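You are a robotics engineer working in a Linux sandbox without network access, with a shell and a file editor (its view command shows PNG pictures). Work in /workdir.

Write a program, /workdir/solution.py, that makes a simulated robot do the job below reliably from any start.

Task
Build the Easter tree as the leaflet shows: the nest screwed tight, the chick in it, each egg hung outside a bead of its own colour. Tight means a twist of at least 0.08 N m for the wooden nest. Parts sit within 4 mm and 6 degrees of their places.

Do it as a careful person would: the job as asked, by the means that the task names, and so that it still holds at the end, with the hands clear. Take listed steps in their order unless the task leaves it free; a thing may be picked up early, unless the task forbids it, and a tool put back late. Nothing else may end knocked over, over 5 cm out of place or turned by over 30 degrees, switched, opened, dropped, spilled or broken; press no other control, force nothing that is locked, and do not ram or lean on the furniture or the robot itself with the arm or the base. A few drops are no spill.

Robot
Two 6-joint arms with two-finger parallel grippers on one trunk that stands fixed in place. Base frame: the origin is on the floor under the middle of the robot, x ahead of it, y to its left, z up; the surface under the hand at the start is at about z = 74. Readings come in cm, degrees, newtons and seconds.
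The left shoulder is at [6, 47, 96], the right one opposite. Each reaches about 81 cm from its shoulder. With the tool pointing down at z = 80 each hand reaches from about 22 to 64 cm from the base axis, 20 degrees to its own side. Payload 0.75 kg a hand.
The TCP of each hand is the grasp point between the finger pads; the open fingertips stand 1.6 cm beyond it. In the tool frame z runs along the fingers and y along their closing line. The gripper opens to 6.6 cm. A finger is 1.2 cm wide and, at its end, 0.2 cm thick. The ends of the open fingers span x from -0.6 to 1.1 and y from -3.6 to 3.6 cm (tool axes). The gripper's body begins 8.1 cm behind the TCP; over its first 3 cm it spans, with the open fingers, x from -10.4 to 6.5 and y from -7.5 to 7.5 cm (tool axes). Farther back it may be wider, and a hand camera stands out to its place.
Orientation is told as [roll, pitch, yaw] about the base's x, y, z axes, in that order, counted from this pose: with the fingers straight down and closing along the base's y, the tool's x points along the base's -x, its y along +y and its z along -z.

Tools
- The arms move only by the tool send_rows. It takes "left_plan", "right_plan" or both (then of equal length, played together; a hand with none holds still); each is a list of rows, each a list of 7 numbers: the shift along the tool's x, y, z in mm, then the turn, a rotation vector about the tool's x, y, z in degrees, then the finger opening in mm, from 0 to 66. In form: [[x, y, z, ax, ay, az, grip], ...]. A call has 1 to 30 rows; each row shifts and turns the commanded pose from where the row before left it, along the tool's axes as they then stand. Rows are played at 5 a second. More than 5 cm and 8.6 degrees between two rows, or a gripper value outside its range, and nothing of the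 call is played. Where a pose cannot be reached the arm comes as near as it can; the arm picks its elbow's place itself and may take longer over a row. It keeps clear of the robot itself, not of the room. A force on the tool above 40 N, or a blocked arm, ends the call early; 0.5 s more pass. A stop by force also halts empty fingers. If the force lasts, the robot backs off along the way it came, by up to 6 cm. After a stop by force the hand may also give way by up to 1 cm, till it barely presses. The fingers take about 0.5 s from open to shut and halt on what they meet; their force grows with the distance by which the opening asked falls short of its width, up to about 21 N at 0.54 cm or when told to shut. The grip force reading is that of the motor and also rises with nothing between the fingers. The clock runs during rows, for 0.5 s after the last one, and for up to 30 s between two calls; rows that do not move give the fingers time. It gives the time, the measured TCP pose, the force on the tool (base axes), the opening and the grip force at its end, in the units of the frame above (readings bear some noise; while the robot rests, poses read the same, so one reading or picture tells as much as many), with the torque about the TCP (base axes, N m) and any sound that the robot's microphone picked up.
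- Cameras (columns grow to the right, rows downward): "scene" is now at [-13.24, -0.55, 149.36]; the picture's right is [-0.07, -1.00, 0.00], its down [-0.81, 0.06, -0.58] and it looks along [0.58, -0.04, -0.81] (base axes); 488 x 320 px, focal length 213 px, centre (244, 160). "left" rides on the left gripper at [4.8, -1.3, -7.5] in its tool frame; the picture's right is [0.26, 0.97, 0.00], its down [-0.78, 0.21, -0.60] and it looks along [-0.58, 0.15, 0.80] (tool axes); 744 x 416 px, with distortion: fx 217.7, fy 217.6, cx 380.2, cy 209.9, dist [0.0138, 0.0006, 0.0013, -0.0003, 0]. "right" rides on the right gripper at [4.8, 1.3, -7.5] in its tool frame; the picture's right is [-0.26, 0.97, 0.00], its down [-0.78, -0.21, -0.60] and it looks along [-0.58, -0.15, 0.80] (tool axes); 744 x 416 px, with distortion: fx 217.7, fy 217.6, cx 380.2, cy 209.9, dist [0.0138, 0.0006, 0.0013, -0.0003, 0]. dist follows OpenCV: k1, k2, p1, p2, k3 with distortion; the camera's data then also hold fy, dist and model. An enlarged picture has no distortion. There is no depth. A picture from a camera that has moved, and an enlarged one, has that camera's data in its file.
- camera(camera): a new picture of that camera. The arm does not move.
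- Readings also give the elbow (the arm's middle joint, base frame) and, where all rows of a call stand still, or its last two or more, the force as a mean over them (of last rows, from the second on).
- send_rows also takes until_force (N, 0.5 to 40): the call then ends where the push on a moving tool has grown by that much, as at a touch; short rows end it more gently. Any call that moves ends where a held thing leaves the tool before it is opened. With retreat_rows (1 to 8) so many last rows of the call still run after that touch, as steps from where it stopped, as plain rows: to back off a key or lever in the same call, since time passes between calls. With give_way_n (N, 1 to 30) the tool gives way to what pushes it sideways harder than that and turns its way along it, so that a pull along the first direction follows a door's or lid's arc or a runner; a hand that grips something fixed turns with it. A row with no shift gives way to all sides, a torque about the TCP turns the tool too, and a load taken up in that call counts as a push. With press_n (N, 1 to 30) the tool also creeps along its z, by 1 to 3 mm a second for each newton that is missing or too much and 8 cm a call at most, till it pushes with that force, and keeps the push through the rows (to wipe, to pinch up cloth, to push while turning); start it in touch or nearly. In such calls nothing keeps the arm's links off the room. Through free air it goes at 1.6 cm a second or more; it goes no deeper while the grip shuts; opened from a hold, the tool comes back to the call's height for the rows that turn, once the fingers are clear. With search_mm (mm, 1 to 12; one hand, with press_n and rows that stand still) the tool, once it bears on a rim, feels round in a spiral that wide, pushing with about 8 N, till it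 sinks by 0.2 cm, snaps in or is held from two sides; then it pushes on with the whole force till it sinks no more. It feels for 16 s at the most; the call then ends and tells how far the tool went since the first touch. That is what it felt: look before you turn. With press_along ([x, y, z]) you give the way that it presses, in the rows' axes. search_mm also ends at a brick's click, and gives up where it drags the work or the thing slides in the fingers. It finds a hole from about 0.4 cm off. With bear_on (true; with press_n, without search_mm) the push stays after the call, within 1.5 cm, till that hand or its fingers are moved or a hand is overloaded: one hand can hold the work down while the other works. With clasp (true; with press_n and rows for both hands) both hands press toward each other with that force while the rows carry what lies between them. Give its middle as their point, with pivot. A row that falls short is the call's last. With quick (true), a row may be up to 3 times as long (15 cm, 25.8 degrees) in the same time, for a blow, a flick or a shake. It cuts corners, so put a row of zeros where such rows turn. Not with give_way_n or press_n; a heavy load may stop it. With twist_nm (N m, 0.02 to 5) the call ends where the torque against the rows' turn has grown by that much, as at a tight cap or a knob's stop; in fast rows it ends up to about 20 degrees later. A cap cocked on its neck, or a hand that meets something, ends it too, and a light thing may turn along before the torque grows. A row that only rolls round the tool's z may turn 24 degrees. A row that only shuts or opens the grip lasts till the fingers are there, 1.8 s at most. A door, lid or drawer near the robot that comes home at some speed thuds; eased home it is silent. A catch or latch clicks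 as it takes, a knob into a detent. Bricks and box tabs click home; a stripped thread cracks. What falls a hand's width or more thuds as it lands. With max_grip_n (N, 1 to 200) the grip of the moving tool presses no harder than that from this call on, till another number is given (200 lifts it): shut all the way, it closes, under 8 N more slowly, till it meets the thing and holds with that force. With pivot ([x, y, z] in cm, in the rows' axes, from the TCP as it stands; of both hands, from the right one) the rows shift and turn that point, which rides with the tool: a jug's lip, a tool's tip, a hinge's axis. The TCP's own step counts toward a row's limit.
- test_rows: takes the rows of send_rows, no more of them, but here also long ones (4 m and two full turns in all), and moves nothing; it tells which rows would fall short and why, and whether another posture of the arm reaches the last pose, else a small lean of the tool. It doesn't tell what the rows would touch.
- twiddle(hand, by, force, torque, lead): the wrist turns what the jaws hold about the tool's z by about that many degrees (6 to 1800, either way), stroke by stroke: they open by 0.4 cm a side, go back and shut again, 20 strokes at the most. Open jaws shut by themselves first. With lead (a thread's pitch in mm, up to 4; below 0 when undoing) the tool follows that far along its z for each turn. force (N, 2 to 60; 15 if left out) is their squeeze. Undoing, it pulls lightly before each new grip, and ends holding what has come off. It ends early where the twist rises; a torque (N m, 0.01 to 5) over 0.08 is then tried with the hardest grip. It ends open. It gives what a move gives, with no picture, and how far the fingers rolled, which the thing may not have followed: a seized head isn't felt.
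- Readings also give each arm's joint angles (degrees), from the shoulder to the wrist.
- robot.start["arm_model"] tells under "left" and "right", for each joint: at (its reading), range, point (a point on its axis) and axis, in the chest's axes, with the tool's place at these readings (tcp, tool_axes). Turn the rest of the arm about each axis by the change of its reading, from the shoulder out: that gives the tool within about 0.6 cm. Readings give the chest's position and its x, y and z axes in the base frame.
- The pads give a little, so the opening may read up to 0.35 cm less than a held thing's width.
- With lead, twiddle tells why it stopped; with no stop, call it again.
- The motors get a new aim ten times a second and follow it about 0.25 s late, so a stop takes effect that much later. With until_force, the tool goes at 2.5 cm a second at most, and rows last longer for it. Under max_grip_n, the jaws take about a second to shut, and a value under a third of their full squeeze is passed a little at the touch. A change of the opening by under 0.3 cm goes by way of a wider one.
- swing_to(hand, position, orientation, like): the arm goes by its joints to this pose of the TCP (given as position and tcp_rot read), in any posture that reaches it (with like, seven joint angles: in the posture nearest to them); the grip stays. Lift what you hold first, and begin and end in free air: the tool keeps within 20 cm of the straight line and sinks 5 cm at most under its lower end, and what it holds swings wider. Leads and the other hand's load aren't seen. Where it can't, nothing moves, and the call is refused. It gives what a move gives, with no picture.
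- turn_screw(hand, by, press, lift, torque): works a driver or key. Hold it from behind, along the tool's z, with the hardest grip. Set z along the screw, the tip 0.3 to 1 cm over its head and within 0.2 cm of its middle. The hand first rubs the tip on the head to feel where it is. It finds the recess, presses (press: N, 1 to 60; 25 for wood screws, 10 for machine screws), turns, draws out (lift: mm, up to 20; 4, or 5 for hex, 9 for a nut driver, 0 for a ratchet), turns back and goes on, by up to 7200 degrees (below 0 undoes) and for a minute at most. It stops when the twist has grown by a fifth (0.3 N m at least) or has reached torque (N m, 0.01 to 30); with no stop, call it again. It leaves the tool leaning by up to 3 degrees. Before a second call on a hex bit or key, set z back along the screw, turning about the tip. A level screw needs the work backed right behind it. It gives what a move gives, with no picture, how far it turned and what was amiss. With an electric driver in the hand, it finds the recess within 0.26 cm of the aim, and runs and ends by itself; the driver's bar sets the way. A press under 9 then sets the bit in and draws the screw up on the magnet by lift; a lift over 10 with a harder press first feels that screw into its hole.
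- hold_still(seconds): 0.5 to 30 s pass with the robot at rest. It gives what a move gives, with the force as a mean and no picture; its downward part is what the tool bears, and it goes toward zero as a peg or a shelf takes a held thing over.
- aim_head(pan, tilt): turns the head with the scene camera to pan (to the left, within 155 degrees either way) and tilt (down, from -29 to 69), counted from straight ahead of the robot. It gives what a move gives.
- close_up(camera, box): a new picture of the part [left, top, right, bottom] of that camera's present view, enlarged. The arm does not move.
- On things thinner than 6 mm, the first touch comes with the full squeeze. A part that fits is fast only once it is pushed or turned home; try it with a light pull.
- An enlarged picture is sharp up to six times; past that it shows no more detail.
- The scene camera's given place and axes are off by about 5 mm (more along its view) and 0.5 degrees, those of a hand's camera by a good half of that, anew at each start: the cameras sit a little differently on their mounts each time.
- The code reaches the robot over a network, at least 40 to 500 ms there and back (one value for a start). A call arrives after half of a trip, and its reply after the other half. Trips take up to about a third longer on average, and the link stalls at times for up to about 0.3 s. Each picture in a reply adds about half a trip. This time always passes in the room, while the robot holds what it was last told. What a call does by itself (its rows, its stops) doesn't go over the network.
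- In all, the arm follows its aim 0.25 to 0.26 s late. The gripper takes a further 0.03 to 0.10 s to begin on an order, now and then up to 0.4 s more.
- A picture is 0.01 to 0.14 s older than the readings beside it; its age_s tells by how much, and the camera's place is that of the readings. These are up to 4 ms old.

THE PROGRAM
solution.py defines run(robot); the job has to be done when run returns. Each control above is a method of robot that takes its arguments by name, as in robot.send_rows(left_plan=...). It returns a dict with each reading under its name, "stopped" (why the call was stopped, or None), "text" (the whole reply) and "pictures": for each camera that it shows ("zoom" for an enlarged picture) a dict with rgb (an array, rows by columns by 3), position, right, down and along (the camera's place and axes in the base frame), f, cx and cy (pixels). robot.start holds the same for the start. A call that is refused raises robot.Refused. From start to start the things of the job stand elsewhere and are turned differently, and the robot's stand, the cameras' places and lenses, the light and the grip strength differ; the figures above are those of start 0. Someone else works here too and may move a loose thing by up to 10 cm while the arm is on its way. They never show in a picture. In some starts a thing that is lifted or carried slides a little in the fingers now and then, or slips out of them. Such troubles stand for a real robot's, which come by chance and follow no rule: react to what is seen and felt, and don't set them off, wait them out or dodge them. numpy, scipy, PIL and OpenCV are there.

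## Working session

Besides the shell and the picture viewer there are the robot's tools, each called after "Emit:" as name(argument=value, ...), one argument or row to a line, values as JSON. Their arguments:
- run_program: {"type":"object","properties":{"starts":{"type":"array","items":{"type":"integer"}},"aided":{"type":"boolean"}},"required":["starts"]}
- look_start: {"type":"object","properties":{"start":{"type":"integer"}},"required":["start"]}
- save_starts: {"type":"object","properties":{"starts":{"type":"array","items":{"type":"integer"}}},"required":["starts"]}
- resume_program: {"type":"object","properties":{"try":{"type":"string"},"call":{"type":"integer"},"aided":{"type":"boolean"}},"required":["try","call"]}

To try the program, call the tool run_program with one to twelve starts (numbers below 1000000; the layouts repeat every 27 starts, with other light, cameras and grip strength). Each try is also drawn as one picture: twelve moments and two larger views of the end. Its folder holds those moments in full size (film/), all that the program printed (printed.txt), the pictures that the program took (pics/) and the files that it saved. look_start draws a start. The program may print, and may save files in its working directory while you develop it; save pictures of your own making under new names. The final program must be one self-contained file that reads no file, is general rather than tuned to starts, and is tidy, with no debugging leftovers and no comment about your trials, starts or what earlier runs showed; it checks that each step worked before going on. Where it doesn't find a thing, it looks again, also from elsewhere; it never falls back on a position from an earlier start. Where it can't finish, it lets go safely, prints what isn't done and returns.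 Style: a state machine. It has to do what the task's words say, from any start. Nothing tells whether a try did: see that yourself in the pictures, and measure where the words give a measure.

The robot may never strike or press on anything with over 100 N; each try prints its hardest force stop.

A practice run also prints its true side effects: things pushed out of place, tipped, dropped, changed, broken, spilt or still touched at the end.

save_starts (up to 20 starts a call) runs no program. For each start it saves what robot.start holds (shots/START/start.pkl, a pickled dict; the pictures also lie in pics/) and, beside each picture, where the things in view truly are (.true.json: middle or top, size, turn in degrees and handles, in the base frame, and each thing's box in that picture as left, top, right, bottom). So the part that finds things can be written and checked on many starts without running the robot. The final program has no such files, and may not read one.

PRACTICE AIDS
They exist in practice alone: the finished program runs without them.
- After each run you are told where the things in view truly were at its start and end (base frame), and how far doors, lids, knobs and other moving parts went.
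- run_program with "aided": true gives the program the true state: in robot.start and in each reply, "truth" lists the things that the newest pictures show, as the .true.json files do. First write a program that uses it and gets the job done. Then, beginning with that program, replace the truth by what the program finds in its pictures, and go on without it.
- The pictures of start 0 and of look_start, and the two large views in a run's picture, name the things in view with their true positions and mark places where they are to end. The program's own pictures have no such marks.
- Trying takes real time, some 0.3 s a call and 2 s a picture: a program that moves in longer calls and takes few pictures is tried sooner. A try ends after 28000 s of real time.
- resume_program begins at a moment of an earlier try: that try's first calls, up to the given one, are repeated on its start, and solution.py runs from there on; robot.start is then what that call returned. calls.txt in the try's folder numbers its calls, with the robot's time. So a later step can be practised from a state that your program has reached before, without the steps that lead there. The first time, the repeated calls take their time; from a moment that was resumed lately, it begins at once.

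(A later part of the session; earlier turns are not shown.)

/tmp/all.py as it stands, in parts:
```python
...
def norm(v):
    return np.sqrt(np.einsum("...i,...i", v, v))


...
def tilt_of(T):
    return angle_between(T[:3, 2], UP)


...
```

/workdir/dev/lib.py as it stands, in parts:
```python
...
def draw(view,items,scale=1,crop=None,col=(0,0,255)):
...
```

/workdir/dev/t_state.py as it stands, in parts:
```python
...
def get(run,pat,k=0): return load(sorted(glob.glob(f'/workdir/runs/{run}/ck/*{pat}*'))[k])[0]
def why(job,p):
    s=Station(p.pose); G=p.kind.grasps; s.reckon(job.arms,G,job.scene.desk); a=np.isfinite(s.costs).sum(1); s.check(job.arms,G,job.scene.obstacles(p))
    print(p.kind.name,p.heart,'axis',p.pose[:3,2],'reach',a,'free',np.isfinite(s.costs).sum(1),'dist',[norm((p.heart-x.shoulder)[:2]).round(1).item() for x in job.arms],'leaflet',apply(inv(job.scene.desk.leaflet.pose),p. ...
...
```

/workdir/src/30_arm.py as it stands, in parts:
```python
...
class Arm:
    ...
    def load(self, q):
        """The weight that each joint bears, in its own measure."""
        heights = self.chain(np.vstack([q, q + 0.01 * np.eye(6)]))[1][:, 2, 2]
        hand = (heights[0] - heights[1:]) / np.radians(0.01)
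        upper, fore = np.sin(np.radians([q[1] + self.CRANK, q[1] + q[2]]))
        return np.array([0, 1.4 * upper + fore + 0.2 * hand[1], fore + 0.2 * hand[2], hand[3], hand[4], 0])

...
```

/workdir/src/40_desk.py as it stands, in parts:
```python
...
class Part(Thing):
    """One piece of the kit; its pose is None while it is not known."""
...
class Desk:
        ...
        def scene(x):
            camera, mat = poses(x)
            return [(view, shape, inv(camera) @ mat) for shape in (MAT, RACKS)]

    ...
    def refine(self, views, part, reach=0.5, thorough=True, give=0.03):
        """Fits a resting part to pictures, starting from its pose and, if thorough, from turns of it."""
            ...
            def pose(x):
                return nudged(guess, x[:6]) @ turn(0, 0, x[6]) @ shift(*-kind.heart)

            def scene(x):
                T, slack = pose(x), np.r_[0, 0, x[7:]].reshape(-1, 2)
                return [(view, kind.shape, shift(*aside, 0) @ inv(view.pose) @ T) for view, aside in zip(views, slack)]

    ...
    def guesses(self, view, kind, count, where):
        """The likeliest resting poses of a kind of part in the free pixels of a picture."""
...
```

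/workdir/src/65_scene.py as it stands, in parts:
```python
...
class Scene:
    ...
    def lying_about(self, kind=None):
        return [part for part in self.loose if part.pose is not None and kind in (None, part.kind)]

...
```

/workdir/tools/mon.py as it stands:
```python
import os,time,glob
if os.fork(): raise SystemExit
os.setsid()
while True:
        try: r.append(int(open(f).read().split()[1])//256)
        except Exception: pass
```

```bash
cd /workdir; cat src/40_desk.py src/50_plan.py
```

```text
# ---------------------------------------------------------------- the desk and what lies on it


class Part(Thing):
    """One piece of the kit; its pose is None while it is not known."""

    def __init__(self, kind, pose=None):
        super().__init__(kind.shape, pose)
        self.kind, self.support, self.merit = kind, 0.0, 0.0
        self.last_seen = None

    @property
    def heart(self):
        return apply(self.pose, self.kind.heart)

    def lose(self):
        self.last_seen, self.pose = self.last_seen if self.pose is None else self.heart, None

    def pinches(self):
        """Makeshift grasps across the part as it lies, from any side."""
        skin, middle = apply(self.pose, self.shape.skin), apply(self.pose, self.shape.core.mean(0))
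        grasps = []
        for azimuth, pitch in itertools.product(range(0, 360, 10), (-52, -45, -25, 0, 25, 45, 52)):
            points = apply(inv(Grasp(middle, 0, azimuth, pitch, 0.85).tool), skin)
            across = points[(np.abs(points[:, 0] - 0.3) < 0.85 - points[:, 2] / 4) & (points[:, 2] < 1.6), 1]
            if len(across) and np.ptp(across) < 5:
                point = middle + (across.min() + across.max()) / 2 * level(azimuth)
                grasp = Grasp(point, np.ceil(2 * np.ptp(across)) / 2, azimuth, pitch, 0.85, np.ptp(across))
                grasp.tool, grasp.point, grasp.firm = inv(self.pose) @ grasp.tool, apply(inv(self.pose), point), False
                grasps.append(grasp)
        return grasps


class Desk:
    """The mat, the racks and the leaflet, as found in a picture of the scene camera."""

    def __init__(self, view, base):
        self.base = base
        self.mirages = []  # sightings that a closer look did not bear out
        mask = cv2.morphologyEx(view.coloured("mat").astype(np.uint8), cv2.MORPH_OPEN, np.ones((7, 7)))
        outlines = [view.on_plane(outline[:, 0], MAT_TOP)[:, :2].astype(np.float32)
                    for outline in cv2.findContours(mask, cv2.RETR_EXTERNAL, cv2.CHAIN_APPROX_SIMPLE)[0]]
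        boxes = [cv2.minAreaRect(outline) for outline in outlines if cv2.contourArea(outline) > 1000]
        if not boxes:
            raise Setback("the mat is not in view")
        middle, _, yaw = min(boxes, key=lambda box: norm(np.sort(box[1]) - 2 * MAT_HALF))
        guess = shift(*middle, MAT_TOP) @ turn(0, 0, wrap(yaw, 90))

        def poses(x):
            return view.pose @ motion(x[:6]), slid(guess, x[6:])

        def scene(x):
            camera, mat = poses(x)
            return [(view, shape, inv(camera) @ mat) for shape in (MAT, RACKS)]

        fit = Fit(scene, [0.4, 0.4, 0.7, 0.4, 0.4, 0.4, 5, 5, 5], 1.4)
        if fit.support < 0.45:
            raise Setback("the mat does not show clearly")
        view.pose, self.pose = poses(fit.x)
        self.mat, self.racks = Thing(MAT, self.pose), Thing(RACKS, self.pose)
        self.leaflet = Thing(LEAFLET, self.find_leaflet(view))

    def find_leaflet(self, view):
        shifts = grid(np.arange(-3, 4, 0.3), np.arange(-8, 8, 0.3), [0])
        poses = [self.pose @ shift(21.5, 0, TABLE - MAT_TOP) @ turn(0, 0, yaw) @ turn(0, 26, 0)
                 for yaw in np.arange(-15, 15, 0.7)]
        scores = np.array([view.slide(LEAFLET, T, shifts, 3) for T in poses])
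        which, where = np.unravel_index(scores.argmax(), scores.shape)
        return shift(*shifts[where]) @ poses[which]

    def beyond_mat(self, points):
        """How far points lie outside the mat's edge (below zero: inside)."""
        return (np.abs(apply(inv(self.pose), points)[..., :2]) - MAT_HALF).max(-1)

    def beside_racks(self, points):
        flat = apply(inv(self.pose), points) * [1, 1, 0] + 0.65 * UP
        return np.min([rack.distance(flat) for rack in RACKS.solids], 0)

    def ground(self, points, overhang=0.7):
        return np.where(self.beyond_mat(points) < overhang, MAT_TOP, TABLE)

    def beside_base(self, points):
        return norm(points[..., :2] - self.base.pose[:2, 3]) - 7

    def in_work_area(self, points, eye):
        """Which points lie round the mat and are not hidden from the eye by the leaflet."""
        x, y, _ = apply(inv(self.pose), points).T
        far, near = apply(inv(self.leaflet.pose), points), apply(inv(self.leaflet.pose), eye)
        crossing = near + (far - near) * near[0] / (near[0] - far[:, :1] + 1e-9)
        return (-30 < x) & (x < 36) & (np.abs(y) < 59) & ~((far[:, 0] > 0) & (np.abs(crossing[:, 1]) < 21))

    def refine(self, views, part, reach=0.5, thorough=True, give=0.03):
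        """Fits a resting part to pictures, starting from its pose and, if thorough, from turns of it."""
        kind = part.kind
        skin = apply(part.pose, kind.shape.skin)
        beyond = self.beyond_mat(skin)
        uneven = beyond.min() < 1.3 and beyond.max() > -0.5 or self.beside_racks(skin).min() < 0.2
        uneven = kind is not FOOT and (uneven or self.beside_base(skin).min() < 0.2)
        lying = 30 < tilt_of(part.pose) < 150
        lean = 10 if uneven else 6 if lying else 0.5
        spread = [1, 1, 0.3 if uneven else give, lean, lean, 15 if lying else 0.01, 25]

        def attempt(guess):
            def pose(x):
                return nudged(guess, x[:6]) @ turn(0, 0, x[6]) @ shift(*-kind.heart)

            def scene(x):
                T, slack = pose(x), np.r_[0, 0, x[7:]].reshape(-1, 2)
                return [(view, kind.shape, shift(*aside, 0) @ inv(view.pose) @ T) for view, aside in zip(views, slack)]

            fit = Fit(scene, spread + [0.1] * (2 * len(views) - 2), reach)
            merit = (fit.support - 0.3) * fit.count * kind.shape.step
            if merit >= part.merit:
                part.pose, part.support, part.merit = pose(fit.x), fit.shares[0], merit

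        part.merit = -np.inf
        attempt(part.pose @ shift(*kind.heart))
        if thorough and not isinstance(kind, Branch) and part.support > 0.2:
            first = part.pose @ shift(*kind.heart)
            for way in level(np.arange(0, 360 if uneven and not lying else 0, 90)):
                attempt(nudged(first, np.r_[0, 0, 0, 18 * way]))
            for roll in range(0, 180 if lying and isinstance(kind, Egg) else 0, 30):
                attempt(first @ turn(180, 0, 0) @ turn(0, 0, roll))
            first = part.pose @ shift(*kind.heart)
            for roll in range(30, 0 if kind is BOWL else kind.period, 30):
                attempt(first @ turn(0, 0, roll))
            attempt(part.pose @ shift(*kind.heart))
        return part

    def guesses(self, view, kind, count, where):
        """The likeliest resting poses of a kind of part in the free pixels of a picture."""
        mask = view.coloured(kind.colour) & ~view.hidden
        eye = view.pose[:3, 3]
        spots = apply(self.pose, grid(np.arange(-30, 36, 0.35), np.arange(-59, 59, 0.35), [0]))
        spots = spots[where(spots)]
        spots[:, 2] = self.ground(spots) + (0 if kind is FOOT else FOOT.rise * (self.beside_base(spots) < -0.4))
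        scale = view.f / norm(view.on_plane(view.size / 2, MAT_TOP) - eye)
        cell = max(2, int(round(0.28 * scale)))
        likely = cv2.blur(mask.astype(np.float32), (int(2.4 * scale),) * 2) > 0.45
        if kind.colour == "wood":
            busy = [cv2.blur(np.maximum(one, 0), (13, 13)) for one in view.responses(cell)]
            busy = cv2.dilate(np.sort(busy, 0)[:5].sum(0), np.ones((int(5 * kind.heart[2] - 4),) * 2))
            likely &= cv2.resize(busy, tuple(view.size)) > 0.04
        found = []
        for rest in kind.rests:
            hearts = spots + rest[1] * UP
            pixels = view.project(hearts)
            chosen = spots[view.shows(pixels) & view.lookup(likely, pixels) & self.in_work_area(hearts, eye)]
            if not len(chosen):
                continue
            groups = cKDTree(thinned(chosen[::7], 0.12 * norm(eye - chosen[0]))).query(chosen)[1]
            step = 2.5 if isinstance(kind, Branch) else 360 if kind in (BOWL, FOOT) else 12 if rest[0] else 30
            for near in (chosen[groups == group] for group in np.unique(groups)):
                for yaw in np.arange(0, 360 if rest[0] else kind.period, step):
                    T, middle = kind.resting(rest, yaw), near.mean(0)
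                    score = view.slide(kind.shape, shift(*middle) @ T, near - middle, cell)
                    top = np.argsort(-score)[:30]
                    inside = view.project(apply(T, kind.shape.core) + near[top, None])
                    score = (score[top] + (0.1 if rest[0] else 0.14)) * view.lookup(mask, inside).mean(1)
                    found += [(score[k], shift(*near[top[k]]) @ T) for k in np.argsort(-score)[:6]]
        parts = []
        for _, T in sorted(found, key=lambda item: -item[0]):
            part = Part(kind, T)
            if len(parts) < count and all(norm(part.heart - other.heart) > 1.5 or
                                          angle_between(T[:3, 2], other.pose[:3, 2]) > 40 for other in parts):
                parts.append(part)
        return parts

    def find(self, views, missing, known, where=lambda spots: spots[:, 0] > 0):
        """Gives poses to as many of the missing parts as the first picture shows."""
        for colour in dict.fromkeys(part.kind.colour for part in missing):
            wanted = [part for part in missing if part.kind.colour == colour]
            mask = views[0].coloured(colour)
            covers = [thing for thing in known if thing is not self.base or colour == "green"]
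            free = [view.behind(covers + [self.leaflet]) for view in views]
            blank = free[0].behind([self.racks] if colour == "wood" else [])
            options = [self.refine(free, guess) for kind in dict.fromkeys(part.kind for part in wanted)
                       for guess in self.guesses(blank, kind, 4 + 3 * len(wanted), where)]
            for option in options:
                option.merit += 1.5 * (tilt_of(option.pose) < 30)
                option.merit *= 0.6 ** sum(mirage.kind is option.kind and norm(mirage.heart - option.heart) < 1.5
                                           and angle_between(mirage.pose[:3, 2], option.pose[:3, 2]) < 30
                                           for mirage in self.mirages)
                if isinstance(option.kind, Trunk):
                    option.merit -= 0.5 * blank.clutter(option)
            taken = views[0].silhouette(covers)
            for option in sorted(options, key=lambda option: -option.merit):
                part = next((part for part in wanted if part.kind is option.kind and part.pose is None), None)
                cover = views[0].silhouette([option])
                if part and option.merit > 2 and mask[cover].mean() > 0.33 and taken[cover].mean() < 0.5:
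                    part.pose, part.support, part.merit = option.pose, option.support, option.merit
                    taken |= cover
                    known = known + [part]


# ---------------------------------------------------------------- planning

BACK_OFF, LIFT = 7.0, 4.0


@functools.cache
def hand_balls():
    return HAND.cover(0.9) + [0, 0, 0, 0.2]


@functools.cache
def finger_balls():
    root, tip = (Shape([Wedge(sections)], step=0.12) for sections in (FINGER[:3], FINGER[2:]))
    end = [(x, 0.05, 1.5, 0.25) for x in (-0.05, 0.32, 0.7)]
    return np.vstack([root.cover(0.55), tip.cover(0.27), end])


def jaws_balls(opening):
    one = finger_balls() + [0, opening / 2, 0, 0]
    return np.vstack([one, one * [1, -1, 1, 1]])


def carried(poses, points):
    """Points of a frame for each of many poses of it."""
    return points[:, :3] @ np.swapaxes(poses[..., :3, :3], -1, -2) + poses[..., None, :3, 3]


def platform_gap(arm, q):
    """How far an arm keeps from the platform that it stands on."""
    (elbows, tools), balls = arm.chain(q), hand_balls()
    forearm = np.linspace(tools[:, :3, 3] - arm.TOOL * tools[:, :3, 2], elbows, 5)
    return np.minimum((PLATFORM.distance(carried(tools, balls)) - balls[:, 3]).min(-1) - 0.7,
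                      PLATFORM.distance(forearm).min(0) - 7)


class Obstacles:
    """Tells how far an arm keeps from some things and from the desk."""

    FAR = 2.5

    def __init__(self, desk, things):
        self.desk = desk
        things = [*things, desk.leaflet, Thing(RACK_BLOCKS, desk.pose), Thing(SURROUNDINGS, desk.pose)]
        self.points = cKDTree(np.vstack([apply(thing.pose, thing.shape.skin) for thing in things]),
                              leafsize=32, compact_nodes=False, balanced_tree=False)

    def gap(self, poses, balls):
        distances = self.points.query(carried(poses, balls), distance_upper_bound=balls[:, 3].max() + self.FAR)[0]
        return np.minimum((distances - balls[:, 3]).min(-1), self.FAR)

    def height(self, poses, balls):
        centres = carried(poses, balls)
        return (centres[..., 2] - balls[:, 3] - self.desk.ground(centres)).min(-1)

    def arm_gap(self, arm, q, opening):
        tools, elbows = arm.tool_at(q), arm.chain(q)[0]
        wrists = tools[:, :3, 3] - arm.TOOL * tools[:, :3, 2]
        forearm = self.points.query(np.linspace(wrists, elbows, 9), distance_upper_bound=9)[0].min(0) - 6
        return np.min([self.gap(tools, jaws_balls(opening)) + 0.15, self.gap(tools, hand_balls()), forearm,
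                       self.height(tools, hand_balls()), wrists[:, 2] - MAT_TOP - 5, platform_gap(arm, q)], 0)

    def route(self, arm, goal, cargo=None):
        """Joint angles of a short free way to a goal; cargo is balls in the tool frame."""
        balls = jaws_balls(arm.opening) if cargo is None else cargo

        def gaps(q):
            tools = arm.tool_at(q)
            return np.min([self.arm_gap(arm, q, max(arm.width, arm.opening)), self.gap(tools, balls),
                           self.height(tools, balls)], 0)

        for scattered in (0, 30, 30, 60, 60):
            nodes = waypoints(arm, goal, scattered)
            way = shortest_way(arm, np.vstack([arm.q, goal, nodes[gaps(nodes) > 2]]), gaps)
            if way is not None:
                return way
        raise Setback(f"no free way for the {arm.side} arm")


def waypoints(arm, goal, scattered):
    """Joint angles above the straight way to a goal, drawn back toward the rest posture, and scattered round it."""
    random = np.random.default_rng()
    straight = np.linspace(arm.q, goal, 4)
    nodes = [straight + share * (arm.rest - straight) * [0, 1, 1, 1, 1, 0] for share in (0.25, 0.5, 0.75, 1)]
    tools = [raised(arm.tool_at(straight), height) for height in (4, 9, 16)]
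    tools.append(arm.tool_at(straight) @ shift(0, 0, -5))
    tools += [shift(*3 * level(way) + height * UP) @ arm.tool_at(straight[::3]) for way, height in grid(SQUARE, (1, 14))]
    for spread in (2.5, 6, 12):
        shares = np.clip(random.uniform(-0.5, 1.5, (scattered, 1)), 0, 1)
        tools.append(arm.tool_at(arm.q + shares * (goal - arm.q)))
        tools[-1][:, :3, 3] += spread * (random.normal(size=(scattered, 3)) * [1, 1, 0.6] + UP)
    nodes = np.vstack(nodes + [arm.joints_for(np.vstack(tools))])
    return nodes[arm.room(nodes) > 0]


def shortest_way(arm, nodes, gaps):
    """A way from the first node to the second that keeps its gaps; legs are checked as they are needed."""
    margins = np.minimum(gaps(nodes) - 0.15, 1.5)
    places = arm.tool_at(nodes)[:, :3, 3]
    lengths = norm(places[:, None] - places) + 0.2 * norm(nodes[:, None] - nodes) + 3
    costs, free = lengths.copy(), set()
    for _ in range(500):
        before = dijkstra(costs, indices=0, return_predecessors=True)[1]
        if before[1] < 0:
            break
        way = [1]
        while way[0]:
            way.insert(0, before[way[0]])
        for a, b in sorted(set(zip(way, way[1:])) - free):
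            count = int(lengths[a, b] / 1.5) + 2
            along, q = np.linspace(0, lengths[a, b], count), np.linspace(nodes[a], nodes[b], count)
            needed = np.minimum(np.minimum(margins[a] + along / 8, margins[b] + along[::-1] / 8), 1.5)
            if np.any(gaps(q[::5]) < needed[::5]) or np.any(gaps(q) < needed):
                costs[a, b] = costs[b, a] = 0
                costs[:, [a, b]] += 2 * (costs[:, [a, b]] > 0)
                break
            free.add((a, b))
        else:
            return nodes[way[1:]]
    return None


class Station:
    """A place for a part, the poses on its way there, and what each arm's grasps cost at it."""

    def __init__(self, pose, way=None, cost=0.0, action="set_down", liking=None, anchor=Thing(None, np.eye(4))):
        self.cost, self.action, self.liking, self.anchor = cost, action, liking, anchor
        self.stops = inv(anchor.pose) @ np.array([*(way or [raised(pose, LIFT)]), pose])
        self.costs, self.checked = None, False

    @property
    def pose(self):
        return self.anchor.pose @ self.stops[-1]

    @property
    def way(self):
        return list(self.anchor.pose @ self.stops[:-1])

    def reckon(self, arms, grasps, desk):
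        """Costs by reach and by the desk top alone."""
        holds = np.array([grasp.tool for grasp in grasps])
        tools = self.pose @ holds
        tips = np.tile(grid((-0.19, 0.84), (-0.5, 0.5), [1.61], [1]), (len(grasps), 1, 1))
        tips[..., 1] *= [[grasp.opening] for grasp in grasps]
        tips = tips @ np.swapaxes(tools[:, :3], 1, 2)
        fits = ((tips[..., 2] - desk.ground(tips, 0.2)).min(1) > -0.1) & (tools[:, 2, 2] < 0.1)
        self.costs, self.checked = np.full((len(arms), len(grasps)), np.inf), False
        for costs, arm in zip(self.costs, arms):
            some = np.flatnonzero(fits)
            room = np.full(len(some), 90.0)
            for poses in (tools, tools @ shift(0, 0, -BACK_OFF), self.way[0] @ holds):
                room = np.minimum(room, arm.room(arm.joints_for(poses[some])))
                some, room = some[room > 0], room[room > 0]
            costs[some] = self.cost + 1 + 1.2 * np.exp(-room / 7)
            costs[some] += [grasps[k].cost / 2 for k in some]
            if self.liking:
                costs[some] += [self.liking(arm, grasps[k], tools[k]) for k in some]

    def check(self, arms, grasps, obstacles):
        """Adds the costs of coming near to other things."""
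        self.checked = True
        holds = np.array([grasp.tool for grasp in grasps])
        widths = np.array([(grasp.opening, grasp.width) for grasp in grasps])
        for (costs, arm), (opening, shut) in itertools.product(zip(self.costs, arms), np.unique(widths, axis=0)):
            some = np.flatnonzero(np.isfinite(costs) & (widths[:, 0] == opening))
            gap, before = np.full(len(some), obstacles.FAR), costs.copy()
            costs[some] = np.inf
            stops = [(self.pose, back, opening) for back in (0, 0.6, 1.5, 3, 5, BACK_OFF)]
            for pose, back, width in stops + [(pose, 0, shut) for pose in self.way]:
                if len(some):
                    q = arm.joints_for(pose @ holds[some] @ shift(0, 0, -back))
                    gap = np.minimum(gap, obstacles.arm_gap(arm, q, width))
                    some, gap = some[gap > 0], gap[gap > 0]
            costs[some] = before[some] + 5 * np.exp(-gap / 0.3)


def next_move(arms, grasps, start, spots, goals, obstacles):
    """The first of the cheapest moves from the start to a goal, by way of spots where need be:
    the arm, the grasp and the station to go to. None if there is no such chain."""
    stations = goals + spots
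    for station in [start] + stations:
        station.reckon(arms, grasps, obstacles.desk)
    start.check(arms, grasps, obstacles)
    while stations:
        costs = np.array([station.costs.ravel() for station in stations])
        ahead = np.r_[np.zeros(len(goals)), np.full(len(spots), np.inf)]
        for _ in range(4):
            ahead[len(goals):] = (costs + (costs + ahead[:, None]).min(0)).min(1)[len(goals):]
        held = costs + ahead[:, None]
        chain, here = [], start
        while here not in goals:
            totals = here.costs.ravel() + held.min(0)
            if np.isinf(totals.min()) or len(chain) > 6:
                return None
            here = stations[held[:, totals.argmin()].argmin()]
            arm, grasp = divmod(totals.argmin(), len(grasps))
            chain.append((arms[arm], grasps[grasp], here))
        unchecked = [station for *_, station in chain if not station.checked]
        if not unchecked:
            return chain[0]
        for station in unchecked:
            station.check(arms, grasps, obstacles)
    return None
```

```bash
cd /workdir; cat src/60_tree.py src/65_scene.py; cat dev/t_state.py; cat dev/lib.py; cat tools/sm tools/ed.py tools/lr
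```

```text
# ---------------------------------------------------------------- the tree

LEAFLET_STEPS = [LONG_TRUNK, BRANCHES["pink"], SHORT_TRUNK, BRANCHES["blue"], SHORT_TRUNK, BRANCHES["yellow"],
                 STUDDED_TRUNK, BRANCHES["purple"], BOWL, BIRD] + [egg for egg in EGGS.values() for _ in range(2)]


class Tree:
    """The base and the parts that are on it, in the leaflet's order."""

    def __init__(self):
        self.base = Part(FOOT)
        self.parts = [self.base]

    @property
    def to_do(self):
        kinds = list(LEAFLET_STEPS)
        for part in self.parts[1:]:
            kinds.remove(part.kind)
        return kinds

    @property
    def stack(self):
        return [part for part in self.parts if part.kind.rise]

    @property
    def branches(self):
        return [part for part in self.parts if isinstance(part.kind, Branch)]

    @property
    def spigot(self):
        """The part that has the topmost peg."""
        return next(part for part in self.parts[::-1] if part is self.base or isinstance(part.kind, Trunk))

    def branch_for(self, egg):
        return next(part for part in self.parts if part.kind is BRANCHES[egg.colour])

    def landmarks(self):
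        """The branches and the parts that the next one is to touch."""
        return [part for part in self.stack[1:] if part in self.branches + self.parts[-2:]]

    def swayed(self, x, loose=()):
        """The poses after the base has slid and turned by x[:3], what is on it has leant by x[3:5],
        and each loose part has slid and turned within its play by three numbers more."""
        foot = raised(self.base.pose, FOOT.rise)
        change = nudged(foot, np.r_[x[:2], 0, x[3:5], x[2]]) @ inv(foot)
        poses = {part: slid(part.pose, x) if part is self.base else change @ part.pose for part in self.parts}
        poses.update({part: slid(poses[part], play) for part, play in zip(loose, np.reshape(x[5:], (-1, 3)))})
        return poses

    def place(self, poses):
        for part in self.parts:
            part.pose = self.hanging(part) if isinstance(part.kind, Egg) else poses.get(part, part.pose)

    def straighten(self):
        """The stack stands straight when nothing touches it."""
        centre, poses = np.r_[self.base.pose[:2, 3], MAT_TOP], {}
        for part in self.parts:
            poses[part] = shift(*centre) @ turn(0, 0, heading(part.pose[:3, 0]))
            centre += part.kind.rise * UP
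        self.place(poses)

    def mouth(self):
        """How far the topmost square peg stands above the place of the next part."""
        spigot, top = self.spigot, self.stack[-1]
        return spigot.pose[2, 3] + spigot.shape.solids[1].high[2] - top.pose[2, 3] - top.kind.rise

    def stations(self, liking):
        """The places where the next part may go."""
        kind, top = self.to_do[0], self.stack[-1]
        if isinstance(kind, Egg):
            return self.hooks(kind, liking)
        anchor, yaws, clear = top if kind is BIRD else self.spigot, ROUND, 3.2
        seat = raised(anchor.pose, top.pose[2, 3] + top.kind.rise - anchor.pose[2, 3])
        if isinstance(kind, Trunk):
            yaws = SQUARE
        elif isinstance(kind, Branch):
            wanted = heading(self.branches[-1].pose[:3, 1] if self.branches else self.base.pose[:3, 0])
            yaws = [yaw for yaw in SQUARE if abs(wrap(heading(seat[:3, 0]) + yaw - wanted, 180)) < 45]
            clear = top.kind.top - top.kind.rise + 1.6
        action = "screw" if kind is BOWL else "nestle" if kind is BIRD else "seat"
        poses = [seat @ turn(0, 0, yaw) for yaw in yaws]
        return [Station(pose, [raised(pose, clear)], 0, action, liking, anchor) for pose in poses]

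    def hooks(self, kind, liking):
        """Ways to lead an egg's ring over a free tip of its branch, down to just outside the bead."""
        branch, stations = self.branch_for(kind), []
        for side in (0, 180):
            end = branch.pose @ turn(0, 0, side) @ shift(branch.kind.half, 0, 0)
            if all(norm(part.heart - end[:3, 3]) > 6 for part in self.parts if part.kind is kind):
                for flip, swing in itertools.product((0, 180), (0, -20, 20)):
                    hanging = turn(swing, 0, 0) @ turn(0, -12, 0) @ turn(0, 0, flip) @ shift(0, 0, -RING_HEIGHT)
                    way = [end @ shift(x, 0, z) @ hanging for x, z in ((1.6, 2.2), (-0.3, 1.85), (-2.1, 0.6))]
                    stations.append(Station(way[-1], way[:-1], abs(swing) / 60, "hang", liking, branch))
        return stations

    def hanging(self, egg):
        """The pose in which an egg comes to rest on the hook next to it."""
        branch = self.branch_for(egg.kind)
        out = np.sign(apply(inv(branch.pose), egg.heart)[0]) * (branch.kind.half - 2.3)
        yaw = 0 if branch.pose[:3, 0] @ egg.pose[:3, 0] > 0 else 180
        return branch.pose @ shift(out, 0, ROD_HEIGHT - 0.65 - RING_HEIGHT) @ turn(0, 0, yaw)


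# ---------------------------------------------------------------- where everything is


class Scene:
    """What the robot knows of the desk, the tree and the loose parts, and how it looks at them."""

    def __init__(self, robot):
        self.robot = robot
        robot.aim_head(pan=-5, tilt=52)
        self.head = View(robot.camera(camera="scene")["pictures"]["scene"])
        view = panorama(robot, self.head, grid((22, 80), (-78, 50), (TABLE, TABLE + 6)))
        self.tree, self.loose = Tree(), [Part(kind) for kind in LEAFLET_STEPS]
        self.desk = Desk(view, self.tree.base)
        self.head.pose = view.pose

    def known(self, *but):
        return [part for part in self.tree.parts + self.loose if part.pose is not None and part not in but]

    def lying_about(self, kind=None):
        return [part for part in self.loose if part.pose is not None and kind in (None, part.kind)]

    def missing(self):
        return sorted((part for part in self.loose if part.pose is None), key=lambda part: part.kind.colour == "wood")

    def obstacles(self, *but):
        return Obstacles(self.desk, self.known(*but))

    def view_of(self, part, view):
        """A view without what stands between its camera and a part."""
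        eye = view.pose[:3, 3]
        return view.behind([other for other in self.known(part, self.tree.base)
                            if part is self.tree.base or norm(other.heart - eye) < norm(part.heart - eye)])

    def survey(self):
        view = panorama(self.robot, self.head, apply(self.desk.pose, grid((-21, 32), (-58, 54), (0, 6))))
        self.track_tree(view)
        for part in self.tree.parts[len(self.tree.stack):]:
            if self.has_gone(part, view):
                self.tree.parts.remove(part)
                self.loose.append(part)
                part.lose()
        for part in self.lying_about():
            if self.has_gone(part, view):
                part.lose()
        self.desk.find([view], self.missing(), self.known())

    def has_gone(self, part, view):
        """Whether a picture shows that a part is not where it was."""
        free, cover = self.view_of(part, view), view.silhouette([part])
        if not cover.any() or free.hidden[cover].mean() > 0.5:
            return False
        share = view.coloured(part.kind.colour)[cover & ~free.hidden].mean()
        seen = self.desk.refine([free], Part(part.kind, part.pose), thorough=False)
        if part in self.tree.parts:
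            return share < 0.15 and seen.support < 0.35
        return (self.desk.in_work_area(part.heart[None], view.pose[:3, 3])[0] and
                (share < 0.33 or seen.support < 0.4 or norm(seen.heart - part.heart) > 0.6))

    def look_at_tree(self, arm):
        points = apply(self.tree.base.pose, grid((-12, 12), (-12, 12), (0, 24)))
        self.track_tree(close_up(self.robot, "scene", self.head, points).behind(arm.body(), 4))

    def track_tree(self, view):
        tree, base = self.tree, Part(FOOT, self.tree.base.pose)
        if base.pose is None or self.desk.refine([self.view_of(tree.base, view)], base, 0.8, False).support < 0.35:
            base.pose = None
            self.desk.find([view], [base], [])
            if base.pose is None:
                raise Setback("the base is not in view")
        if tree.base.pose is None:
            tree.base.pose = base.pose
        moved = offset(tree.base.pose, base.pose)[:2]
        tree.place(tree.swayed(np.r_[moved, 0, 0, 0]))
        tree.straighten()
        views = {part: self.view_of(part, view) for part in tree.stack}
        for part in tree.branches + ([tree.spigot] if norm(moved) > 1 else []):
            most = part.kind.period / 2 if norm(moved) > 1 else 22
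            part.pose = part.pose @ turn(0, 0, max(
                np.arange(-most, most), key=lambda yaw: views[part].slide(
                    part.shape, part.pose @ turn(0, 0, yaw), np.zeros((1, 3)), 3)[0] - 0.08 * abs(yaw) / most))

        def scene(x):
            poses = tree.swayed(x, tree.branches)
            return [(free, part.shape, inv(view.pose) @ poses[part]) for part, free in views.items()]

        fit = Fit(scene, [0.3, 0.3, 0.5, 0.01, 0.01] + [0.05, 0.05, 2] * len(tree.branches), 0.4)
        tree.place(tree.swayed(fit.x, tree.branches))

    def orient(self, arm, doubt=1.0, covers=()):
        """Finds the true pose of a hand from the fixed things that its camera shows."""
        base, desk, tool = self.tree.base, self.desk, arm.tool
        view = arm.picture().behind([*self.known(base), *covers])
        marks = [(view.behind([base, desk.racks]), desk.mat), (view, desk.racks), (view, base)]

        def scene(x):
            camera = inv(nudged(tool, x) @ arm.mount)
            return [(free, mark.shape, camera @ mark.pose) for free, mark in marks]

        spread = np.repeat([0.25 * doubt ** 0.5, 0.4 * doubt ** 0.85], 3)
        fit = Fit.best(scene, spread, 0.8 * doubt ** 0.4, 0.7 if doubt == 1 else 0.9)
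        if fit.support > 0.58 and fit.count > 50:
            arm.calibrate(nudged(tool, fit.x), fit.information)
            return True
        return False

    def locate(self, arm, part, point, reach, thorough=False):
        """Where a hand's camera, enlarged on a point of a resting part, sees that part."""
        points = apply(part.pose, part.shape.skin)
        view = self.view_of(part, arm.picture(points[norm(points - apply(part.pose, point)) < 8], 1.5))
        seen = self.desk.refine([view], Part(part.kind, part.pose), reach, False, 0.2)
        if thorough and seen.support < 0.6:
            self.desk.refine([view], seen, reach, True, 0.2)
        if part.kind is FOOT:
            seen.pose = slid(part.pose, offset(part.pose, seen.pose)[[0, 1, 5]])
        spun = rotvec(inv(part.pose) @ seen.pose)[2]
        seen.pose = seen.pose @ turn(0, 0, -spun if part.kind is BOWL else wrap(spun, part.kind.period) - spun)
        return seen

    def spots(self, part, shun=()):
        """Free places to set a part down: near it, where both arms reach, and near the right arm."""
        desk, kind = self.desk, part.kind
        things = [*self.known(part), *shun, desk.racks, desk.leaflet]
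        taken = cKDTree(np.vstack([apply(thing.pose, thing.shape.skin)[:, :2] for thing in things]))
        points = apply(desk.pose, grid(np.arange(-11, 14, 2), np.arange(-35, 36, 2), [0]))
        room = np.minimum(taken.query(points[:, :2])[0], 8)
        chosen = []
        for anchor in (part.heart[:2], (42, 0), (42, -32)):
            order = np.argsort(0.3 * norm(points[:, :2] - anchor) - room)
            chosen += list(thinned(points[order][room[order] > 3.4], 4.5)[:3])
        rests = [kind.resting(kind.rests[0], yaw) for yaw in range(0, 1 if kind is BOWL else kind.period, 30)]
        if tilt_of(part.pose) > 60:
            lying = shift(*-part.heart) @ part.pose
            lying = raised(lying, -apply(lying, kind.shape.skin)[:, 2].min())
            rests += [turn(0, 0, yaw) @ lying for yaw in range(0, 360, 30)]
        poses = [shift(*point) @ rest for point in thinned(np.array(chosen), 3) for rest in rests]
        return [Station(pose, cost=norm(pose[:3, 3] - part.heart) / 150 + max(40 - pose[0, 3], 0) / 30) for pose in poses
                if taken.query(apply(pose, kind.balls[:, :3])[:, :2])[0].min() > 2
                and desk.beyond_mat(apply(pose, kind.balls[:, :3])).max() < 0]


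import sys; sys.path.insert(0,'/workdir/dev')
from offline import *
def get(run,pat,k=0): return load(sorted(glob.glob(f'/workdir/runs/{run}/ck/*{pat}*'))[k])[0]
def why(job,p):
    s=Station(p.pose); G=p.kind.grasps; s.reckon(job.arms,G,job.scene.desk); a=np.isfinite(s.costs).sum(1); s.check(job.arms,G,job.scene.obstacles(p))
    print(p.kind.name,p.heart,'axis',p.pose[:3,2],'reach',a,'free',np.isfinite(s.costs).sum(1),'dist',[norm((p.heart-x.shoulder)[:2]).round(1).item() for x in job.arms],'leaflet',apply(inv(job.scene.desk.leaflet.pose),p.heart))
def plan(job,st=None):
    for p in job.scene.loose: p.__dict__.setdefault('last_seen',None)
    t=time.time(); s=st or job.choose
    while s.__name__ not in('approach','search','finish'): s=s(); print(s.__name__,end=' ')
    T=job.station.pose@job.grasp.tool; T0=job.part.pose@job.grasp.tool
    print(job.arm.side,job.part.kind.name,'op%.1f p%d tool h%d t%d -> %s %s t%d tool h%d t%d'%(job.grasp.opening,job.grasp.pitch,heading(T0[:3,2]),180-tilt_of(T0),job.station.action,np.round(job.station.pose[:2,3]),tilt_of(job.station.pose),heading(T[:3,2]),180-tilt_of(T)),job.arm.joints_for(T0).round(),round(time.time()-t,1))
# exec all src parts in one namespace + dev helpers
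import glob as _g, pickle, sys, time, json, os
for _f in sorted(_g.glob('/workdir/src/*.py')):
    exec(compile(open(_f).read(),_f,'exec'))
np.set_printoptions(precision=2,suppress=True,linewidth=900)
sys.path.insert(0,'/workdir/tools')
from mont import mont
def draw(view,items,scale=1,crop=None,col=(0,0,255)):
    im=cv2.resize(view.rgb[:,:,::-1].copy(),None,fx=scale,fy=scale,interpolation=cv2.INTER_CUBIC)
    allp=[]
    for sh,T in items:
        p,px,n=view.trace(sh,inv(view.pose)@T); allp.append(px)
        for u in px: cv2.circle(im,tuple(np.round(((u+.5)*scale-.5)*16).astype(int)),10,col,-1,cv2.LINE_AA,4)
    if crop:
        px=np.vstack(allp); c=((px.min(0)+px.max(0))/2*scale) if len(px) else view.size/2*scale
        im=cv2.getRectSubPix(im,(crop,crop),(int(c[0])+.5,int(c[1])+.5))
    return im
def truths(D):
    seen={}
    for l in D['truth']:
        for t in l:
            if any(k in t['name'] for k in ('egg','trunk','branch','chick','nest')) and not any(norm(np.subtract(t['centre'],c))<1 for c in seen): seen[tuple(t['centre'])]=t
    return list(seen.values())
#!/usr/bin/env python3
# one-paragraph summary per run
import sys,glob,re
for d in sorted(glob.glob('/workdir/runs/'+sys.argv[1]+'*'),key=lambda d:int(d.split('start')[-1])):
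    L=open(d+'/log.txt').read().split('\n'); T=[l for l in L if ' t=' in l][-1]
    n=lambda k:sum(k in l for l in L)
    print(d.split('/')[-1],[l for l in L if 'END' in l],re.search(r't=\d+ cpu=\d+',T)[0],'appr',n('APPROACH'),'down',n('SET_DOWN'),'att',n(' attempt '),'search',n('SEARCH'),'room',n('MAKE_ROOM'))
    ev=[l for l in L if '!!' in l and 'is built' not in l or '   <' in l and 'torque grew' not in l and 'out of reach' not in l or 'Error' in l]
    m=int(sys.argv[2]) if len(sys.argv)>2 else 6
    for l in ev[:m]+ev[m:][-1:]: print('     ',l.replace('Setback: ','').replace('; the commanded pose is now the measured one','').replace('send_rows ','')[:130])
def sub(f,a,b):
    f='/workdir/src/'+f if '/' not in f else f
    import glob; f=glob.glob(f+'*')[0]
    s=open(f).read(); assert s.count(a)==1,(f,s.count(a),a[:80]); open(f,'w').write(s.replace(a,b))
def between(f,a,b,new):
    f='/workdir/src/'+f if '/' not in f else f
    import glob; f=glob.glob(f+'*')[0]
    s=open(f).read(); assert s.count(a)==1,(f,s.count(a),a[:80]); i=s.index(a); j=s.index(b,i+1) if b else len(s); open(f,'w').write(s[:i]+new+s[j:])
#!/bin/bash
# log range: run from to [width]
awk -v a=$2 -v b=$3 '$1>=a && $1<=b' /workdir/runs/$1/log.txt | grep -v "CHOOSE\|RECOVER\|SURVEY\|fit gauge\|TAKE\|CARRY" | cut -c1-${4:-150}
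```

```bash
cd /workdir; tools/bk c5_start; tools/sm 030 4; cat dev/offline.py; ls runs/030_start12/ck | tail -30; pgrep -af mon.py; df -h /workdir | tail -1
```

```text
030_start5 ['1115 END built 18'] t=1594 cpu=174 appr 31 down 8 att 16 search 0 room 0
      472 !! the studded trunk piece is not where it was seen
      767 !! the fingers missed the chick
      789 !! the fingers missed the chick
030_start7 ['1122 END built 18'] t=1629 cpu=183 appr 32 down 10 att 15 search 0 room 0
      215 !! the longest branch is not where it was seen
030_start9 ['933 END built 18'] t=1280 cpu=151 appr 25 down 5 att 11 search 2 room 3
      273 !! the left arm fell short
030_start10 ['956 END built 18'] t=1507 cpu=143 appr 26 down 5 att 15 search 0 room 0
030_start12 ['807 END built 11'] t=1249 cpu=120 appr 17 down 5 att 11 search 12 room 13
030_start13 ['1107 END built 18'] t=1386 cpu=177 appr 30 down 8 att 17 search 0 room 0
030_start14 ['1002 END built 18'] t=1288 cpu=146 appr 28 down 6 att 18 search 0 room 0
      218 !! the longest branch is not where it was seen
030_start15 ['753 END built 9'] t=1262 cpu=125 appr 21 down 6 att 16 search 0 room 3
      447 !! the studded trunk piece is not where it was seen
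      720 !! the chick is not where it was seen
      731 !! the chick is not where it was seen
      742 !! the chick is not where it was seen
      753 !! the chick is not where it was seen
030_start16 ['1042 END built 18'] t=1299 cpu=162 appr 30 down 8 att 12 search 0 room 0
      478 !! the nest has moved
030_start17 ['1176 END built 18'] t=1574 cpu=181 appr 30 down 9 att 18 search 0 room 0
      65 !! the left camera does not show the mat
      689    < {'twist_nm': 0.06} stopped in row 13 (right hand): the held thing left the tool 
# run states offline from a checkpoint until the first robot call
import sys,os; sys.path.insert(0,'/workdir/dev')
import harness,glob
from harness import *
def ck(name):
    f=sorted(glob.glob('/workdir/runs/'+name.replace('/','/ck/')+'*'))
    f=[x for x in f if os.path.getsize(x)>0]
    for x in f[::-1]:
        try: return load(x)
        except Exception as e: pass
0746_153_choose
0746_154_make_room
0746_155_shuffle
0746_156_search
0759_157_choose
0759_158_make_room
0759_159_shuffle
0759_160_search
0765_161_choose
0765_162_make_room
0765_163_shuffle
0765_164_search
0771_165_choose
0771_166_make_room
0771_167_shuffle
0771_168_search
0777_169_choose
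0777_170_make_room
0777_171_shuffle
0777_172_search
0783_173_choose
0783_174_make_room
0783_175_shuffle
0783_176_search
0795_177_choose
0795_178_make_room
0795_179_shuffle
0795_180_search
0807_181_choose
0807_182_make_room
/dev/vda        252G  7.9G   74G  10% /
```

```bash
cd /workdir; grep -n "APPROACH\|HANG" runs/030_start12/log.txt | tail -6 | cut -c1-170; ls runs/030_start12/ runs/030_start12/film; ls runs/030_start12/ck | grep -n "hang\|nestle"
```

```text
249:454 APPROACH t=648 cpu=72 left nest at [39. 28.] t20 w4.2 p-15 tool h-90 t35 -> set_down [37. -1.] t0 tool h-90 t14
263:486 APPROACH t=690 cpu=75 right nest at [37. -1.] t0 w4.2 p0 tool h0 t0 -> screw [ 43. -15.] t0 tool h-93 t0
323:614 APPROACH t=999 cpu=87 left chick at [68. 16.] t0 w2.1 p-45 tool h-49 t45 -> set_down [41.  3.] t0 tool h-105 t45
338:644 APPROACH t=1040 cpu=90 right chick at [41.  3.] t0 w2.1 p-30 tool h14 t30 -> nestle [ 43. -15.] t0 tool h79 t30
355:675 APPROACH t=1087 cpu=94 right pink egg at [ 35. -43.] t0 w3.0 p30 tool h-68 t29 -> hang [ 30. -15.] t23 tool h-45 t20
363:686 HANG t=1108 cpu=95 
runs/030_start12/:
calls.txt
ck
film
film.png
log.txt
ov
pics
printed.txt
solution.py

runs/030_start12/film:
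00_0s.png
01_30s.png
02_92s.png
03_152s.png
04_220s.png
05_304s.png
06_377s.png
07_529s.png
08_739s.png
09_969s.png
10_1076s.png
11_1251s.png
125:0658_125_nestle
131:0686_131_hang
```

```bash
cd /workdir; cat > /tmp/t1.py <<'E'
import sys; sys.path.insert(0,'/workdir/dev')
from t_state import *
job=get('030_start12','0686_131')
print(job.station.pose[:3,3],[w[:3,3] for w in job.station.way])
for p in job.scene.lying_about(): print(p.kind.name,p.heart,tilt_of(p.pose))
job=get('030_start12','0807_181')
for p in job.scene.lying_about(): print(p.kind.name,p.heart,tilt_of(p.pose))
print(job.tree.parts[-1].heart, job.tree.base.heart)
for p in job.scene.lying_about(EGGS['pink']): why(job,p)
E
python3 /tmp/t1.py
```

```text
[ 29.74 -14.79  79.24] [array([ 26.1 , -14.1 ,  80.84]), array([ 27.97, -14.46,  80.49])]
pink egg [ 26.74 -13.6   82.86] 23.158683306858883
pink egg [ 32.   -14.87  76.6 ] 0.17554997575617803
blue egg [ 61.29 -39.58  76.  ] 0.019316280797023456
blue egg [ 38.98 -56.71  76.  ] 0.038905499599520645
yellow egg [ 47.97 -49.01  76.64] 0.6771066186111457
yellow egg [ 38.68 -30.87  76.6 ] 0.01874343888334112
purple egg [ 48.89 -25.    76.6 ] 0.01792176688076468
purple egg [ 56.3  -56.03  75.46] 94.72583672053274
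pink egg [ 33.57 -14.55  76.6 ] 0.03006868568374031
blue egg [ 61.29 -39.58  76.  ] 0.019316280797023456
blue egg [ 38.98 -56.71  76.  ] 0.038905499599520645
yellow egg [ 47.97 -49.01  76.64] 0.6771066186111457
yellow egg [ 38.68 -30.87  76.6 ] 0.01874343888334112
purple egg [ 48.89 -25.    76.6 ] 0.01792176688076468
purple egg [ 56.3  -56.03  75.46] 94.72583672053274
[ 31.31 -13.39  80.18] [ 42.67 -15.49  75.6 ]
pink egg [ 33.57 -14.55  76.6 ] axis [0. 0. 1.] reach [378  52] free [0 0] dist [42.6, 67.4] leaflet [-27.72   3.15 -10.62]
```

View /workdir/runs/030_start12/film.png

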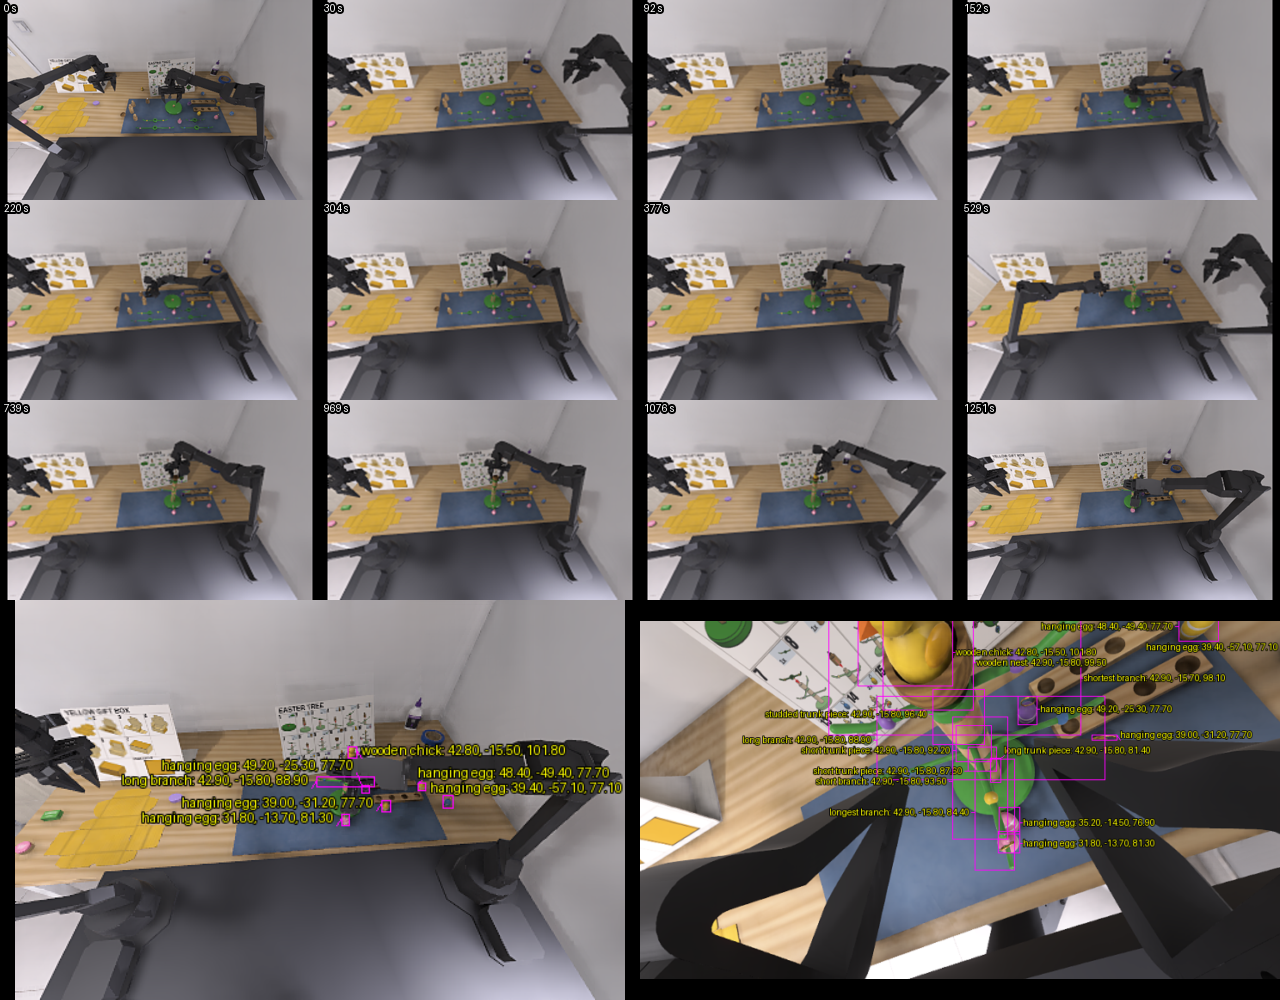

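```bash
cd /workdir; ls runs/030_start15/ov | grep -E "^07[1-5].*pkl|^044"; cat > /tmp/t2.py <<'E'
import sys; sys.path.insert(0,'/workdir/dev')
from t_state import *
ims=[]
for run,call in (('030_start15',720),('030_start15',731),('030_start15',742),('030_start15',753),('030_start15',447),('030_start5',472)):
    f=[x for x in sorted(glob.glob(f'runs/{run}/ck/*approach')) if int(x.split('/')[-1][:4])<call][-1]
    job=load(f)[0]; (view,sh,T),=load(f'runs/{run}/ov/{call:04d}_locate.pkl')
    part=job.part; t=time.time()
    p=Part(part.kind)
    G=job.scene.desk.guesses(view,part.kind,5,lambda s:norm((s-part.heart)[:,:2])<3)
    O=[job.scene.desk.refine([view],g,0.5,True,0.2) for g in G]
    print(run,call,part.heart,tilt_of(part.pose),[(round(o.support,2),round(o.merit),round(tilt_of(o.pose))) for o in O],time.time()-t)
    if O:
        o=max(O,key=lambda o:o.merit); ims.append(draw(view,[(o.shape,o.pose)],1,360))
    else: ims.append(draw(view,[(sh,view.pose@T)],1,360))
cv2.imwrite('pics/m.png',np.vstack([np.hstack(ims[:3]),np.hstack(ims[3:])]))
E
python3 /tmp/t2.py
```

```text
0443_gauge.jpg
0443_gauge.pkl
0446_orient.jpg
0446_orient.pkl
0447_locate.jpg
0447_locate.pkl
0716_gauge.pkl
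0719_orient.pkl
0720_locate.pkl
0728_find.pkl
0730_orient.pkl
0731_locate.pkl
0739_find.pkl
0741_orient.pkl
0742_locate.pkl
0750_find.pkl
0752_orient.pkl
0753_locate.pkl
030_start15 720 [71.77 20.21 75.2 ] 100.63791149643191 [(np.float64(0.55), 5, 101), (np.float64(0.2), -2, 104), (np.float64(0.24), -1, 0), (np.float64(0.18), -2, 101), (np.float64(0.2), -2, 104)] 0.9130806922912598
030_start15 731 [71.63 19.67 75.2 ] 103.697703524375 [(np.float64(0.51), 4, 101), (np.float64(0.24), -1, 0), (np.float64(0.25), -1, 103), (np.float64(0.24), -1, 107), (np.float64(0.28), 0, 102)] 1.4307670593261719
030_start15 742 [71.23 20.15 76.  ] 0.014471354668473753 [(np.float64(0.51), 4, 99), (np.float64(0.4), 2, 101), (np.float64(0.31), 0, 0), (np.float64(0.32), 0, 101), (np.float64(0.31), 0, 102)] 1.4216318130493164
030_start15 753 [70.97 19.59 75.2 ] 105.72527464083562 [(np.float64(0.53), 5, 99), (np.float64(0.23), -1, 0), (np.float64(0.39), 2, 99), (np.float64(0.19), -2, 100), (np.float64(0.29), 0, 101)] 1.309433937072754
030_start15 447 [46.28 32.41 75.7 ] 0.28102520691400057 [(np.float64(0.15), -5, 0), (np.float64(0.16), -5, 0), (np.float64(0.07), -6, 89), (np.float64(0.04), -9, 0), (np.float64(0.16), -5, 92)] 0.39546799659729004
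030_start5 472 [55.95 33.82 75.7 ] 0.13911703304795883 [(np.float64(0.15), -5, 91), (np.float64(0.11), -4, 92), (np.float64(0.1), -5, 92), (np.float64(0.08), -8, 90), (np.float64(0.05), -8, 0)] 0.3647806644439697
```

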